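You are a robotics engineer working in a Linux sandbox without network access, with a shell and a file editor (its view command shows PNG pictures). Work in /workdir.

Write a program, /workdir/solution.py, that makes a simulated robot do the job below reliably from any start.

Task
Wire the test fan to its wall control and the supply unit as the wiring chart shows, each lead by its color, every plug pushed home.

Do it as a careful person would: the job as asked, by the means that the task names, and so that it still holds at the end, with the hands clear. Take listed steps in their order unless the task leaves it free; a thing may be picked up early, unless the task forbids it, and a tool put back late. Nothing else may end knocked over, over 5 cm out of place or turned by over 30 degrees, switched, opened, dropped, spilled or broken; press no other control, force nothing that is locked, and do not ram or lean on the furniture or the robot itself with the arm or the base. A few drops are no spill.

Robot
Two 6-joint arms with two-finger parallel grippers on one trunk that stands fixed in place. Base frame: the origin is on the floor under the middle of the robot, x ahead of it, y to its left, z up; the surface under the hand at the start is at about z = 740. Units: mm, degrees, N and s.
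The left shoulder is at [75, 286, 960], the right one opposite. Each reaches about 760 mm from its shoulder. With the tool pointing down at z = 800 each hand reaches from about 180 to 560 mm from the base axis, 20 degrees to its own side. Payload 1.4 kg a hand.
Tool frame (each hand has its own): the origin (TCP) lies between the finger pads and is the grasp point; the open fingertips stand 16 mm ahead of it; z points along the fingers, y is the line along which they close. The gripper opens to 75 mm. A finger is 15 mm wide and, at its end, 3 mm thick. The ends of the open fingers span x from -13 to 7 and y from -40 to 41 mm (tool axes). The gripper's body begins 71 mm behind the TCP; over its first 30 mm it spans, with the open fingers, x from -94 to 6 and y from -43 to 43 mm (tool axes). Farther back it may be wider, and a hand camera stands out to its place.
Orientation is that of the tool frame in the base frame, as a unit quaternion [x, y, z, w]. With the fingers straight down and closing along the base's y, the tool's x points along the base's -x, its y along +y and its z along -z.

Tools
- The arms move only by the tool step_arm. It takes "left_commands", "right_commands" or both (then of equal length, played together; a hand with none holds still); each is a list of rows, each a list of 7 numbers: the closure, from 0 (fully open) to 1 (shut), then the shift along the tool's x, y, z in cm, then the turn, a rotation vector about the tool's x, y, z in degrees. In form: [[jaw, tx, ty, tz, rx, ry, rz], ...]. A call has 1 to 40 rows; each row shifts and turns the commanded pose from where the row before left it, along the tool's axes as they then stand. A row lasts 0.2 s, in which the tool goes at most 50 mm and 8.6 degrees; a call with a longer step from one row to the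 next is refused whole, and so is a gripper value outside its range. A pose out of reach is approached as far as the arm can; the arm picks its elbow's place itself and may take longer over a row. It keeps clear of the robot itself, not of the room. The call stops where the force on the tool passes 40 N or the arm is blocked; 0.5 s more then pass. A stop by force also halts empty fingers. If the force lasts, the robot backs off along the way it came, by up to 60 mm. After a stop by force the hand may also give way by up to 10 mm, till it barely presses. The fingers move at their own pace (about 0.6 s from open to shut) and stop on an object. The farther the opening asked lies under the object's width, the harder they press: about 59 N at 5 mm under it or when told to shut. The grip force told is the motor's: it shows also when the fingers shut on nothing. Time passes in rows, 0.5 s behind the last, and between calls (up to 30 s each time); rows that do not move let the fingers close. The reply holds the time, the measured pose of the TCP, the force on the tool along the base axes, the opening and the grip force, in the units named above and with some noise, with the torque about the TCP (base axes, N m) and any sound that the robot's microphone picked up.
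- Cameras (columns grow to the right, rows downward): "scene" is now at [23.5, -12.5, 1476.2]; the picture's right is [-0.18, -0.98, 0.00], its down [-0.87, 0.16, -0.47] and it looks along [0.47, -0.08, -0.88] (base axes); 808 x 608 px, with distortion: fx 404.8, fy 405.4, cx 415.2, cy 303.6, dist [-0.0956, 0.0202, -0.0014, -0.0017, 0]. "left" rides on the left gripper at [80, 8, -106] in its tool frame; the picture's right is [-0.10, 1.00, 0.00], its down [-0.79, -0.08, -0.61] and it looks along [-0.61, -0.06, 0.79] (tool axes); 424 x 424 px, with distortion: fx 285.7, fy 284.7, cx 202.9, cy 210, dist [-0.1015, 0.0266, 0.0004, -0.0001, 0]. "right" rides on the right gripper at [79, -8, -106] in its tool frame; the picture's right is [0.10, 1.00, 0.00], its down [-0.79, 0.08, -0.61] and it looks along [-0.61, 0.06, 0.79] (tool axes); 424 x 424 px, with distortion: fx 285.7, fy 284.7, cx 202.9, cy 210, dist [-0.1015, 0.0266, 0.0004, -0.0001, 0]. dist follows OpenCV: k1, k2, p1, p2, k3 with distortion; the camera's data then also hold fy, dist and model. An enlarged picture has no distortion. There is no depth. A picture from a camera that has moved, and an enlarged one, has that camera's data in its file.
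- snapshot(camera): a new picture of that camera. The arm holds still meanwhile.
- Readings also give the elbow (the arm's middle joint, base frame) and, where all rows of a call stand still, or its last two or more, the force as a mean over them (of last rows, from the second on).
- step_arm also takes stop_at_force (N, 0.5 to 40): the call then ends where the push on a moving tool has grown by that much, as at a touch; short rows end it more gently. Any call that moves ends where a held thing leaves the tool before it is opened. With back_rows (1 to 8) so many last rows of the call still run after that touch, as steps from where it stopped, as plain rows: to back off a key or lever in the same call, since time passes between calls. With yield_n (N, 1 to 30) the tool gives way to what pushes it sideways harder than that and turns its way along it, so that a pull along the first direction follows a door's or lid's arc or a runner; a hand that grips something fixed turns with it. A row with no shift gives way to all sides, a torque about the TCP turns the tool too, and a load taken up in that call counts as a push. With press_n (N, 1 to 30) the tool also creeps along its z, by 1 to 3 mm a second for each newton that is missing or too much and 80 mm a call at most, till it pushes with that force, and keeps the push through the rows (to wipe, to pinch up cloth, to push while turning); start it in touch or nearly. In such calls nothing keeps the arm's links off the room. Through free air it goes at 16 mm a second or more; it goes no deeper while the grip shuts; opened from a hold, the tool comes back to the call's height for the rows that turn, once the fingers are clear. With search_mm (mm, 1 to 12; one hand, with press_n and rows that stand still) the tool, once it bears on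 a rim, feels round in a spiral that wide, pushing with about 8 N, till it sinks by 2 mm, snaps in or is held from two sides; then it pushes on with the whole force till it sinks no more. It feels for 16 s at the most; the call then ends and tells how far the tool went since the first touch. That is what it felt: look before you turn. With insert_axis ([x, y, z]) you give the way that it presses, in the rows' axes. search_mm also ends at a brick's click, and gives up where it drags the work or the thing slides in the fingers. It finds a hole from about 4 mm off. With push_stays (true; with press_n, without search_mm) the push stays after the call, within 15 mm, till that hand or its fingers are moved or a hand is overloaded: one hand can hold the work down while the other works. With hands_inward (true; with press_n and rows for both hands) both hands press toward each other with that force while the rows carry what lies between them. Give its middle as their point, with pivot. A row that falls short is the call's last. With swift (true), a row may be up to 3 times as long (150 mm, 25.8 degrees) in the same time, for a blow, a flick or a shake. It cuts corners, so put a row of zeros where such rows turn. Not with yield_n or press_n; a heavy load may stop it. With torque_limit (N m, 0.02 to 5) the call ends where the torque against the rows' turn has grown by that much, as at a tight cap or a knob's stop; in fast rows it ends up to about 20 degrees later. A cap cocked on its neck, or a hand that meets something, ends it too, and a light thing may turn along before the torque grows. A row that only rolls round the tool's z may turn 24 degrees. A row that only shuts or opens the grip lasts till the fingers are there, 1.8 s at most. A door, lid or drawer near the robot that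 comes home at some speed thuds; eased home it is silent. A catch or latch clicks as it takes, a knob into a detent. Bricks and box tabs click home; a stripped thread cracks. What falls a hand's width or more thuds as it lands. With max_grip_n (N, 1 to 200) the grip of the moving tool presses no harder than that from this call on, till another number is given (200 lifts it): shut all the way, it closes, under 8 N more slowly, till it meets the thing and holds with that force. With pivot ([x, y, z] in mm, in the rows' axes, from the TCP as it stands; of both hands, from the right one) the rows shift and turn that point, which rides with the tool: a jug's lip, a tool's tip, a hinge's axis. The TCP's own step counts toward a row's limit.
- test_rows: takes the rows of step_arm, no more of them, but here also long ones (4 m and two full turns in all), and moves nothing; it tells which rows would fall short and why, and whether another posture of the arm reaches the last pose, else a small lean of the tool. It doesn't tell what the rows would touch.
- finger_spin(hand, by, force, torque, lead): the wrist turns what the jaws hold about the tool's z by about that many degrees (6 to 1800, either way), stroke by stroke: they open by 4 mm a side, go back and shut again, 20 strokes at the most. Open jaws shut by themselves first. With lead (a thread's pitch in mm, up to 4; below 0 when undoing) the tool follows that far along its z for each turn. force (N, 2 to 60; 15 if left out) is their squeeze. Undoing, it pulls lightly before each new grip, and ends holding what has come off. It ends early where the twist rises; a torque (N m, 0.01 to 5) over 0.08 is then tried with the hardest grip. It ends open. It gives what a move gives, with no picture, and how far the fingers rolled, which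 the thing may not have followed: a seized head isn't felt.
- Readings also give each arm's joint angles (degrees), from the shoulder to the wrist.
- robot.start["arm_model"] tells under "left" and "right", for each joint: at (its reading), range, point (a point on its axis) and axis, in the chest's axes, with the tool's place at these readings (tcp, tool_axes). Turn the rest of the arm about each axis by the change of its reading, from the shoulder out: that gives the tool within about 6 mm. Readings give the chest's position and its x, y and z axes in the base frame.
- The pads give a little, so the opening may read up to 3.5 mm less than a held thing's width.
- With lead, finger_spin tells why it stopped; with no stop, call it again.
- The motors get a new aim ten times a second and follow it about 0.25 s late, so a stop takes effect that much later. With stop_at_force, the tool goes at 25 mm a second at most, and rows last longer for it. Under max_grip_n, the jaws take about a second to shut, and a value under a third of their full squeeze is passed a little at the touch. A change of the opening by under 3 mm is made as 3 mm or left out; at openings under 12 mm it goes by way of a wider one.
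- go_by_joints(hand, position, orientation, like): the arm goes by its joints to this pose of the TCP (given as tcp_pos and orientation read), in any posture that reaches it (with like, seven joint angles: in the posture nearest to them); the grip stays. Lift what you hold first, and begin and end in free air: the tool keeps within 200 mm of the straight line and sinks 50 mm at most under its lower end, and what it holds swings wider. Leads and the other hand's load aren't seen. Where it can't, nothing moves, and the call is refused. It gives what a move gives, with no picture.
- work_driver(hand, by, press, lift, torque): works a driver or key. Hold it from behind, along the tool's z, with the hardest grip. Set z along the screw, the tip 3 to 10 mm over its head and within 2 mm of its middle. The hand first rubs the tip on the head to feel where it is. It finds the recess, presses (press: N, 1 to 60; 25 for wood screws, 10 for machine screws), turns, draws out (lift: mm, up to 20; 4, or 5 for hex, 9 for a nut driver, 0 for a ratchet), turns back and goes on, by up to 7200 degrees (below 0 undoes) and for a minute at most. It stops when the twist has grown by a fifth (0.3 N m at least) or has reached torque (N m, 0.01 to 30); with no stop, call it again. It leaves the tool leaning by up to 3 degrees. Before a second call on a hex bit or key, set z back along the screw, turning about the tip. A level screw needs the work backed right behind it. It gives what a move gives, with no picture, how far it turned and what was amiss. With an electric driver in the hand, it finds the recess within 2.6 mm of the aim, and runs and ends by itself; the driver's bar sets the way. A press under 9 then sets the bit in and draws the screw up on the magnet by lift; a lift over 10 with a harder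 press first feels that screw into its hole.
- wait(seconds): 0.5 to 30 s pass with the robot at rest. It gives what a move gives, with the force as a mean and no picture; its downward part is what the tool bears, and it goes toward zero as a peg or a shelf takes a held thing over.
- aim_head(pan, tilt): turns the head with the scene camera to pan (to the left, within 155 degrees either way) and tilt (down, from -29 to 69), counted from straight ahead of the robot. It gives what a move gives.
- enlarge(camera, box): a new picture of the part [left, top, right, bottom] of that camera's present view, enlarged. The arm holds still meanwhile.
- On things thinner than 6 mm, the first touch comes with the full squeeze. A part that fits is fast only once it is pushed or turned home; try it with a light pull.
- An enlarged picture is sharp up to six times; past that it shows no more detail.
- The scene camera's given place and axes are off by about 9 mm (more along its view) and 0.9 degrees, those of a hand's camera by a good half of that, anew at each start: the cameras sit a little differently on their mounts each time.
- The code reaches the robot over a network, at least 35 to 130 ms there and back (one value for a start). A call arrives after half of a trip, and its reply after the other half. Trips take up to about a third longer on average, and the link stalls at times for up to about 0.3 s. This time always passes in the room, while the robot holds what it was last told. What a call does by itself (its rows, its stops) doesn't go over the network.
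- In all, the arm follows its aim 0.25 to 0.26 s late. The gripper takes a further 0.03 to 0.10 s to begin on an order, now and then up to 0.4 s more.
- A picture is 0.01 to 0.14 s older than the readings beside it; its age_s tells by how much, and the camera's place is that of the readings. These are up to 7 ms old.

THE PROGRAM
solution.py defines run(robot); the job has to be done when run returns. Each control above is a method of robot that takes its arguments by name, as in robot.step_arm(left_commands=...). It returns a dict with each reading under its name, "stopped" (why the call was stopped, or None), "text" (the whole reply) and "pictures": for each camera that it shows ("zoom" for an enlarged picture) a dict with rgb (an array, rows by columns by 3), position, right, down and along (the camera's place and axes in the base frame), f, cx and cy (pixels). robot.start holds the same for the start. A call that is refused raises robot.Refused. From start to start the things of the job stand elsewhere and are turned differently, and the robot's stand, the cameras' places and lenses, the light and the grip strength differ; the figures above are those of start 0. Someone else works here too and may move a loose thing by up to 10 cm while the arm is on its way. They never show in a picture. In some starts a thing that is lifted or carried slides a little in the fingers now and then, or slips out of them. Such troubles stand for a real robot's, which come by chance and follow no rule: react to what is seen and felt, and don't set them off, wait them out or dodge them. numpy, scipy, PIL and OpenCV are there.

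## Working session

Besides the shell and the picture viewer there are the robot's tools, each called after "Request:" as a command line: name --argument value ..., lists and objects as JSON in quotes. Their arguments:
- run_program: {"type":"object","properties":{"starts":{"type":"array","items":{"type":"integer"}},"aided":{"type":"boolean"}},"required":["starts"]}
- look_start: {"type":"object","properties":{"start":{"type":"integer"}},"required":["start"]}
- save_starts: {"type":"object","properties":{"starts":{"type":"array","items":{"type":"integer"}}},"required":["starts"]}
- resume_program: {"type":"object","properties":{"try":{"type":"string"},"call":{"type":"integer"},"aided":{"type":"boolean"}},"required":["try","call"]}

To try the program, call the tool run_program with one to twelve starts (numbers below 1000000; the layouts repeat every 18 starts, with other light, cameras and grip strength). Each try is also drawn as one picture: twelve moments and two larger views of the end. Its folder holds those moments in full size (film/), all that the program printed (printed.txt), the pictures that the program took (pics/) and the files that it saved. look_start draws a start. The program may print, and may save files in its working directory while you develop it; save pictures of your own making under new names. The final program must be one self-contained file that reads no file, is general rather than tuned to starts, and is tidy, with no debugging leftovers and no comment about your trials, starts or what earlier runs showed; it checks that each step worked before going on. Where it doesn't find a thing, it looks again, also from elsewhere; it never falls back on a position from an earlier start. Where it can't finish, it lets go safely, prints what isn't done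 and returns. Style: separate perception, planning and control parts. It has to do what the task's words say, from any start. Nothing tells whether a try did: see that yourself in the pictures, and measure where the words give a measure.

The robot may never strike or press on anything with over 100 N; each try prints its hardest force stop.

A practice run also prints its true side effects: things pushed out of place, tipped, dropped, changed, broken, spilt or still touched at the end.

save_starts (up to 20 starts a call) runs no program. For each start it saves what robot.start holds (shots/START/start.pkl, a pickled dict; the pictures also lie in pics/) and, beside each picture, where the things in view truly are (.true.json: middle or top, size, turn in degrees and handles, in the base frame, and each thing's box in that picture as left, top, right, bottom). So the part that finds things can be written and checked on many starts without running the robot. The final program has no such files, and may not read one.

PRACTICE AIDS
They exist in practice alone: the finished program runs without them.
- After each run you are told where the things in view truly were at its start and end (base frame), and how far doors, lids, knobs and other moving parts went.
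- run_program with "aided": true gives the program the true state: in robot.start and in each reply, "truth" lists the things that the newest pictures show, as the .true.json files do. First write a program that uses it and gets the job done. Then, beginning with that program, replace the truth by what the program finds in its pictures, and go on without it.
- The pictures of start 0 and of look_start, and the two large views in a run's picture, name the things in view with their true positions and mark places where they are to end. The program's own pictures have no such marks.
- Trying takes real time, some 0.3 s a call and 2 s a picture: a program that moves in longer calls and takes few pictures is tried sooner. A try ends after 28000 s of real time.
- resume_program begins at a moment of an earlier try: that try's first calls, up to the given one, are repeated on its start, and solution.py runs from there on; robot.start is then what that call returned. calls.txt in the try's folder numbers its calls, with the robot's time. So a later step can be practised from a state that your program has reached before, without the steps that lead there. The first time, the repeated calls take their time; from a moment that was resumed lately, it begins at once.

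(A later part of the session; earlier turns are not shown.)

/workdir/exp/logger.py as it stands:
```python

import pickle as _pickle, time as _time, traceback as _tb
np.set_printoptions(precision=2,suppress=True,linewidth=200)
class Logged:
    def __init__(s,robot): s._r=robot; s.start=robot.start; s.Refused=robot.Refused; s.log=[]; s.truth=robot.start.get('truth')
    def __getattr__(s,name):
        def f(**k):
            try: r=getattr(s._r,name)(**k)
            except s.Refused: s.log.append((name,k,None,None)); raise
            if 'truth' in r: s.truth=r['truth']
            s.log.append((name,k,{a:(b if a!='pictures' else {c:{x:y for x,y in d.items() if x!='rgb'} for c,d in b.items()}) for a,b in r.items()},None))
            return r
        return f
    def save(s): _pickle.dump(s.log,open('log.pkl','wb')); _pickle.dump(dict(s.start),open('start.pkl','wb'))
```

View /workdir/pics/m.png

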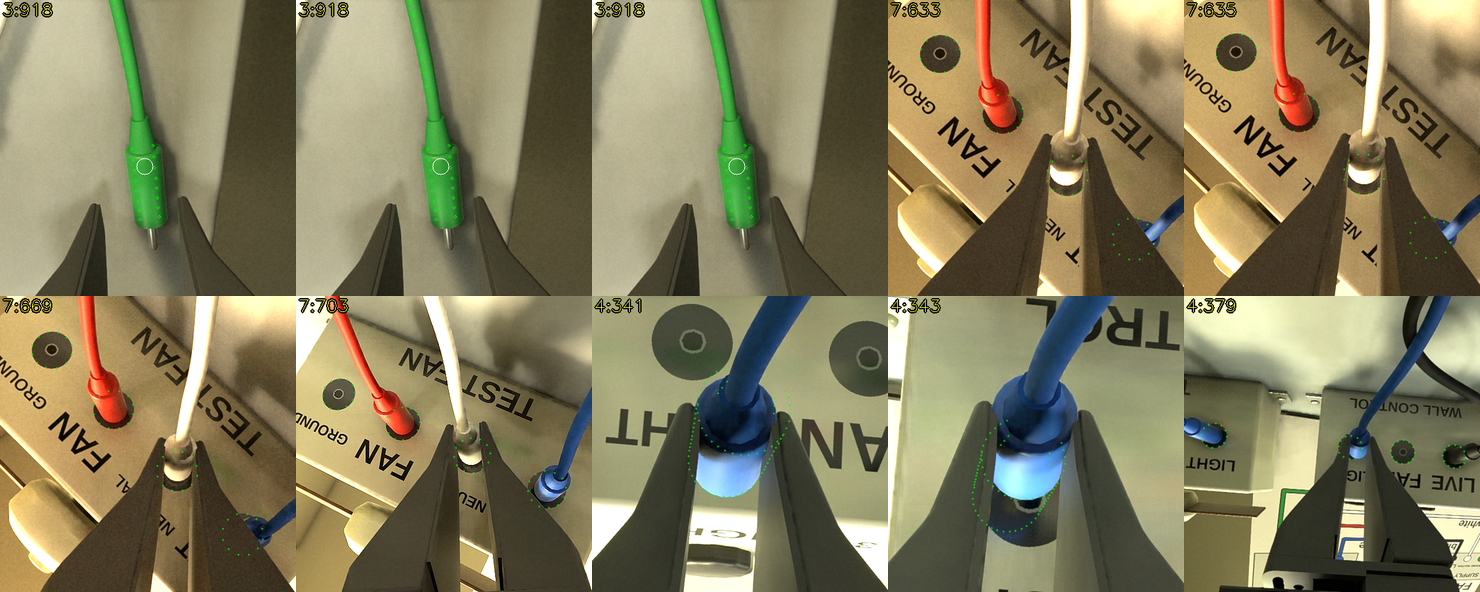

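```bash
cd /workdir && wc -l src/* && cat mk.sh
```

```text
   89 src/base.py
   29 src/exp_common.py
  127 src/p1_geometry.py
  198 src/p2_views.py
  292 src/p3_things.py
  154 src/p4_leads.py
  146 src/p5_kinematics.py
  319 src/p6_planner.py
  152 src/p7_control.py
  204 src/p8_skills.py
  185 src/p9_job.py
 1895 total
#!/bin/sh
# mk.sh [final]: build solution.py
cd /workdir; if [ "$1" = final ]; then cat src/p*.py > solution.py; else cat src/p*.py exp/logger.py exp/hooks.py $1 > solution.py; fi; python3 -m py_compile solution.py; python3 -m pyflakes solution.py 2>/dev/null
```

```bash
cd /workdir && cat src/p1_geometry.py src/p2_views.py
```

```text
"""Wire the test fan, its wall control and the supply unit as the wiring chart shows.

Parts: geometry, perception, planning, control, job. Units are mm, degrees, N and s.
A pose is a 4 x 4 matrix. The frames used besides the robot's base and tool frames:
  bench: origin on the bench top under the leftmost socket, x into the sockets, y left, z up;
  plug:  origin in the middle of the body's front face, x along the pin;
  heel:  the tool's axes, with the origin between the fingertips' rear corners.
"""
from collections import Counter
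from contextlib import suppress
from dataclasses import dataclass
from functools import cached_property
from itertools import islice, product

import cv2
import numpy as np
from scipy import ndimage, sparse
from scipy.sparse.csgraph import dijkstra
from scipy.spatial import cKDTree
from scipy.spatial.transform import Rotation

# ======================================================================================
# Geometry
# ======================================================================================

HANDS = ("left", "right")
COLOURS = ("black", "blue", "red", "white", "green")
X, Y, Z = np.eye(3)

BENCH_TOP = 740.0
BENCH_FRONT, BENCH_LEFT, BENCH_RIGHT = -270.0, 200.0, -715.0
SOCKET_HEIGHT, RING_RADIUS = 44.0, 9.0
SOCKETS = np.array([[0, -y, SOCKET_HEIGHT] for y in (0, 40, 80, 170, 210, 250, 350, 390, 430, 470)])
WIRING = ("green", "white", "black", "black", "red", "blue", "blue", "white", "red", "green")
UNIT_HEIGHT, UNIT_DEPTH = 85.0, 60.0
# Centres and half sizes of the supply unit, the wall control, its knobs, the fan, its blades and its hub.
FIXTURES = np.array([[(30, -40, 42.5), (30, 64, 42.5)], [(30, -210, 42.5), (30, 64, 42.5)],
                     [(35, -210, 91), (14, 44, 6)], [(30, -410, 42.5), (30, 88, 42.5)],
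                     [(30, -410, 97), (20, 95, 12)], [(30, -410, 106), (30, 30, 21)]])
CHART_SPACE, WALL_SPACE = [(250, -250, 140), (130, 450, 140)], [(0, -1020, 0), (2000, 300, 2000)]
ROBOT_PLATE = np.array([(0, 0, 912), (157, 393, 8)])  # in the base frame
LABEL_CENTRE, LABEL_SIZE = np.array([30.0, -40.0, UNIT_HEIGHT]), (100.0, 40.0)

PIN_LENGTH, PIN_RADIUS = 14.0, 1.5
BODY_LENGTH, BODY_RADIUS = 30.0, 6.0
SLEEVE_LENGTH, SLEEVE_RADII = 11.0, (4.2, 2.8)
PLUG_TAIL = -X * (BODY_LENGTH + SLEEVE_LENGTH)
CORD_RADIUS, CORD_STEP = 2.0, 4.0
CORD_LENGTHS = {"black": 340, "blue": 340, "red": 420, "white": 520, "green": 600}

HEEL = np.array([6.0, 0.0, 16.0])
FULL_OPENING = 75.0


def unit(vector):
    vector = np.asarray(vector, float)
    return vector / np.maximum(np.linalg.norm(vector, axis=-1, keepdims=True), 1e-12)


def length(vector):
    return np.linalg.norm(vector, axis=-1)


def pose_of(position, rotation):
    pose = np.eye(4)
    pose[:3, :3], pose[:3, 3] = rotation, position
    return pose


def shift(vector):
    return pose_of(vector, np.eye(3))


def turn(rotation_vector):
    """A turn about the origin; the vector's length is the angle."""
    return pose_of(0, cv2.Rodrigues(np.radians(np.asarray(rotation_vector, float)))[0])


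def turn_of(pose):
    return Rotation.from_matrix(pose[:3, :3]).as_rotvec(degrees=True)


def inverse(pose):
    return pose_of(-pose[:3, :3].T @ pose[:3, 3], pose[:3, :3].T)


def moved(pose, points):
    return np.asarray(points, float) @ pose[:3, :3].T + pose[:3, 3]


def nudge(change, pivot=(0, 0, 0)):
    """A turn by change[3:] about the pivot, followed by a shift by change[:3]."""
    pivot = np.asarray(pivot, float)
    return shift(pivot + change[:3]) @ turn(change[3:]) @ shift(-pivot)


def heading(vector):
    return np.degrees(np.arctan2(vector[..., 1], vector[..., 0]))


def wrapped(angle):
    return (angle + 180) % 360 - 180


def level_way(yaw):
    return np.stack([np.cos(np.radians(yaw)), np.sin(np.radians(yaw)), np.zeros(np.shape(yaw))], -1)


def level_pose(position, yaw):
    """The upright pose, or poses, at these positions and with these headings."""
    pose = np.zeros(np.shape(yaw) + (4, 4)) + np.eye(4)
    pose[..., :3, 0], pose[..., :3, 1], pose[..., :3, 3] = level_way(yaw), level_way(yaw + 90), position
    return pose


def over(value, limit=0.0):
    """By how much a value passes a limit."""
    return np.maximum(value - limit, 0)


def straight_path(start, end, step_mm, step_degrees, at_least=1):
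    """Evenly spaced poses after start, up to and including end."""
    way, twist = end[:3, 3] - start[:3, 3], turn_of(inverse(start) @ end)
    count = int(np.ceil(max(at_least, length(way) / step_mm, length(twist) / step_degrees)))
    return [shift(way * k / count) @ start @ turn(twist * k / count) for k in range(1, count + 1)]


# ======================================================================================
# Perception
# ======================================================================================

class View:
    """A picture, its lens and the camera's pose in the frame that the caller works in."""

    def __init__(self, picture, pose=None):
        self.rgb = np.asarray(picture["rgb"])
        self.log = np.log(self.rgb.astype(np.float32) + 12)
        self.size = np.array(self.rgb.shape[1::-1])
        self.focus = np.array([picture["f"], picture.get("fy", picture["f"])], float)
        self.centre = np.array([picture["cx"], picture["cy"]], float)
        self.distortion = np.array(picture.get("dist", np.zeros(5)), float)
        axes = np.column_stack([picture[name] for name in ("right", "down", "along")])
        self.given_pose = pose_of(picture["position"], Rotation.from_matrix(axes).as_matrix())
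        self.pose = self.given_pose if pose is None else pose
        self.local_level = cv2.blur(self.rgb.mean(2, dtype=np.float32), (41, 41)) + 20
        self.vivids = {}

    def vivid(self, sigma):
        """The smoothed logarithm of the picture, with its colours enhanced."""
        if sigma not in self.vivids:
            image = blurred(self.log, sigma)
            self.vivids[sigma] = image + 1.5 * (image - image.mean(2, keepdims=True))
        return self.vivids[sigma]

    def even(self, sigma):
        """The smoothed picture, divided by its local brightness."""
        return blurred(self.rgb.astype(np.float32), sigma) / self.local_level[..., None]

    def project(self, points):
        local = (np.asarray(points, float) - self.pose[:3, 3]) @ self.pose[:3, :3]
        depth = np.maximum(local[..., 2], 1.0)
        x, y = np.clip(local[..., 0] / depth, -3, 3), np.clip(local[..., 1] / depth, -3, 3)
        k1, k2, p1, p2, k3 = self.distortion
        r2 = x * x + y * y
        gain = 1 + r2 * (k1 + r2 * (k2 + r2 * k3))
        bent = [x * gain + 2 * p1 * x * y + p2 * (r2 + 2 * x * x),
                y * gain + p1 * (r2 + 2 * y * y) + 2 * p2 * x * y]
        return np.stack(bent, -1) * self.focus + self.centre

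    def rays(self, pixels):
        flat = ((np.asarray(pixels, float) - self.centre) / self.focus).reshape(-1, 1, 2)
        flat = cv2.undistortPoints(flat, np.eye(3), self.distortion).reshape(-1, 2)
        return unit(np.column_stack([flat, np.ones(len(flat))]) @ self.pose[:3, :3].T)

    def at_height(self, pixels, height):
        rays = self.rays(pixels)
        return self.pose[:3, 3] + rays * (height - self.pose[2, 3]) / np.minimum(rays[:, 2:], -0.05)

    def pixels_per_mm(self, point):
        return self.focus[0] / max(moved(inverse(self.pose), point)[2], 1.0)

    def contains(self, pixels, margin=3):
        return np.all((pixels >= margin) & (pixels <= self.size - 1 - margin), axis=-1)

    def beside(self, solids):
        """A mask that is 0 on the convex solids, each given by its corners, and 1 elsewhere."""
        free = np.ones(self.rgb.shape[:2], np.float32)
        for solid in solids:
            cv2.fillConvexPoly(free, cv2.convexHull(np.rint(self.project(solid)).astype(np.int32)), 0)
        return free

    def box_around(self, points):
        """The box to enlarge for these points: the picture's shape, six times at the most."""
        pixels = self.project(points)
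        low, high = pixels.min(0), pixels.max(0)
        half = np.clip(np.max((high - low) / self.size), 1 / 6, 1) * self.size / 2
        middle = np.clip((low + high) / 2, half, self.size - half)
        return [int(round(v)) for v in (*(middle - half), *(middle + half))]


def blurred(image, sigma):
    return cv2.GaussianBlur(image, (0, 0), sigma)


def sampled(image, pixels):
    """The image's values at sub-pixel places, given as an array of any shape."""
    flat = np.asarray(pixels, np.float32).reshape(-1, 2)
    padded = np.resize(flat, (len(flat) // 256 + 1, 256, 2))
    values = cv2.remap(image, padded, None, cv2.INTER_LINEAR, borderMode=cv2.BORDER_REPLICATE)
    return values.reshape((-1,) + image.shape[2:])[:len(flat)].reshape(np.shape(pixels)[:-1] + image.shape[2:])


def grid(*axes):
    """All combinations of the axes' values; the last dimension holds the coordinates."""
    return np.stack(np.meshgrid(*axes, indexing="ij"), -1).astype(float)


def box_corners(centre, half):
    return np.asarray(centre) + grid(*[(-1, 1)] * 3).reshape(-1, 3) * half


@dataclass
class Fit:
    """The result of fit_outline; found tells for each point whether an edge lies on it."""
    values: np.ndarray
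    spread: np.ndarray
    used: np.ndarray
    found: np.ndarray

    @property
    def support(self):
        return self.found.sum() / max(self.used.sum(), 1)


def fit_outline(image, outline, values, prior, spread, reaches, faint):
    """Move a model's outline onto the image's edges by robust least squares.

    outline(values) gives the pixels, their outward normals and which of them to use. An image
    of one channel must rise outward at the edges; in a colour image any change counts.
    """
    values, spread = np.array(values, float), np.asarray(spread, float)
    for reach in reaches:
        pixels, normals, used = outline(values)
        steps = np.arange(-reach - 1, reach + 1.01, 0.25)
        profile = sampled(image, pixels[:, None] + steps[:, None] * normals[:, None])
        slope, steps = (profile[:, 8:] - profile[:, :-8]) / 2, steps[4:-4]
        slope = length(slope) / np.sqrt(3) if slope.ndim == 3 else slope
        is_peak = np.zeros(slope.shape, bool)
        is_peak[:, 1:-1] = (slope[:, 1:-1] >= slope[:, :-2]) & (slope[:, 1:-1] > slope[:, 2:])
        merit = np.sqrt(np.maximum(slope, 0)) * is_peak * np.exp(-0.5 * (steps / reach) ** 2)
        best = merit.argmax(1)
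        strength = (slope * is_peak)[np.arange(len(best)), best]
        trust = used * np.clip(strength / faint - 0.5, 0, 1)
        slopes = np.column_stack([np.sum((outline(values + step)[0] - pixels) * normals, 1) / 0.01
                                  for step in np.eye(len(values)) * 0.01])
        change, tolerance = np.zeros(len(values)), 0.25 * reach
        for _ in range(5):
            miss = steps[best] - slopes @ change
            weight = trust / (tolerance ** 2 + miss ** 2) ** 2 * tolerance ** 2
            information = slopes.T @ (slopes * weight[:, None]) + np.diag(spread ** -2.0)
            change = np.linalg.solve(information, slopes.T @ (weight * steps[best]) + (prior - values) / spread ** 2)
        values += change
    found = (trust > 0.5) & (np.abs(miss) < 2 * tolerance)
    return Fit(values, np.sqrt(np.diag(np.linalg.inv(information))), used, found)


def image_normals(view, points, tangents, outward):
    """The pixels of points on a curve, and the curve's normals there in the picture."""
    pixels = view.project(points)
    along = unit(view.project(points + 0.05 * tangents) - pixels)
    normals = along[:, ::-1] * (1, -1)
    side = np.sum((view.project(points + 0.05 * outward) - pixels) * normals, 1)
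    return pixels, normals * np.where(side < 0, -1, 1)[:, None]


# ---------------------------------------- sockets -------------------------------------

RING_WAYS = np.array([[0, np.cos(a), np.sin(a)] for a in np.radians(np.arange(0, 360, 10))])


def search_rings(view, sockets, free, reach, changes):
    """The change of the bench's pose under which most ring edges show, by a coarse search."""
    pivot = SOCKETS[sockets].mean(0)
    ys = np.arange(SOCKETS[sockets, 1].min() - reach - 12, SOCKETS[sockets, 1].max() + reach + 13)
    zs = SOCKET_HEIGHT + np.arange(-reach - 12, reach + 13)
    face = grid([0], ys, zs)[0]
    grey = blurred(view.log.mean(2), max(0.6, 0.4 * view.pixels_per_mm(pivot)))
    offsets = grid(np.arange(-12, 13), np.arange(-12, 13))
    ring = unit(offsets) * np.exp(-0.5 * (length(offsets) - RING_RADIUS) ** 2)[..., None]
    ring = (ring / length(ring).sum()).astype(np.float32)
    best_score, best_change = -np.inf, None
    for change in changes:
        pixels = view.project(moved(nudge(change, pivot), face))
        slope = np.stack(np.gradient(blurred(sampled(grey, pixels), 0.7)), -1)
        slope *= (view.contains(pixels) * sampled(free, pixels) / (length(slope) + 0.025))[..., None]
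        response = sum(cv2.filter2D(slope[..., k], -1, ring[..., k]) for k in range(2))
        response = blurred(cv2.dilate(np.maximum(response, 0) ** 2, np.ones((3, 3))), 1.0)
        starts = np.rint(SOCKETS[sockets, 1] - ys[0] - reach).astype(int)
        total = sum(response[k:k + 2 * reach + 1, 12:-12] for k in starts)
        if total.max() > best_score:
            found = np.array([reach, *np.unravel_index(total.argmax(), total.shape)]) - reach
            best_score = total.max()
            best_change = change + np.r_[turn(change[3:])[:3, :3] @ found, 0, 0, 0]
    return best_change


def fit_rings(view, sockets, free, change, spread):
    """Refine a change of the bench's pose, about the sockets' middle, on the rings' edges."""
    pivot = SOCKETS[sockets].mean(0)
    outward = np.tile(RING_WAYS, (len(sockets), 1))
    rims = np.repeat(SOCKETS[sockets], len(RING_WAYS), 0) + RING_RADIUS * outward
    scale = view.pixels_per_mm(pivot)

    def outline(values):
        pose = nudge(values[:6], pivot)
        ways = outward @ pose[:3, :3].T
        points = moved(pose, rims) + values[6] * ways
        pixels, normals = image_normals(view, points, np.cross(pose[:3, 0], ways), ways)
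        return pixels, normals, view.contains(pixels) & (sampled(free, pixels) > 0.99)

    reaches = [max(2.0, mm * scale) for mm in (3.5, 2.5, 1.8, 1.2, 0.8, 0.6, 0.6)]
    grey = blurred(view.log.mean(2), max(0.7, 0.3 * scale))
    return fit_outline(grey, outline, np.r_[change, 0], 0, np.r_[spread, 0.1], reaches, 0.02)
```

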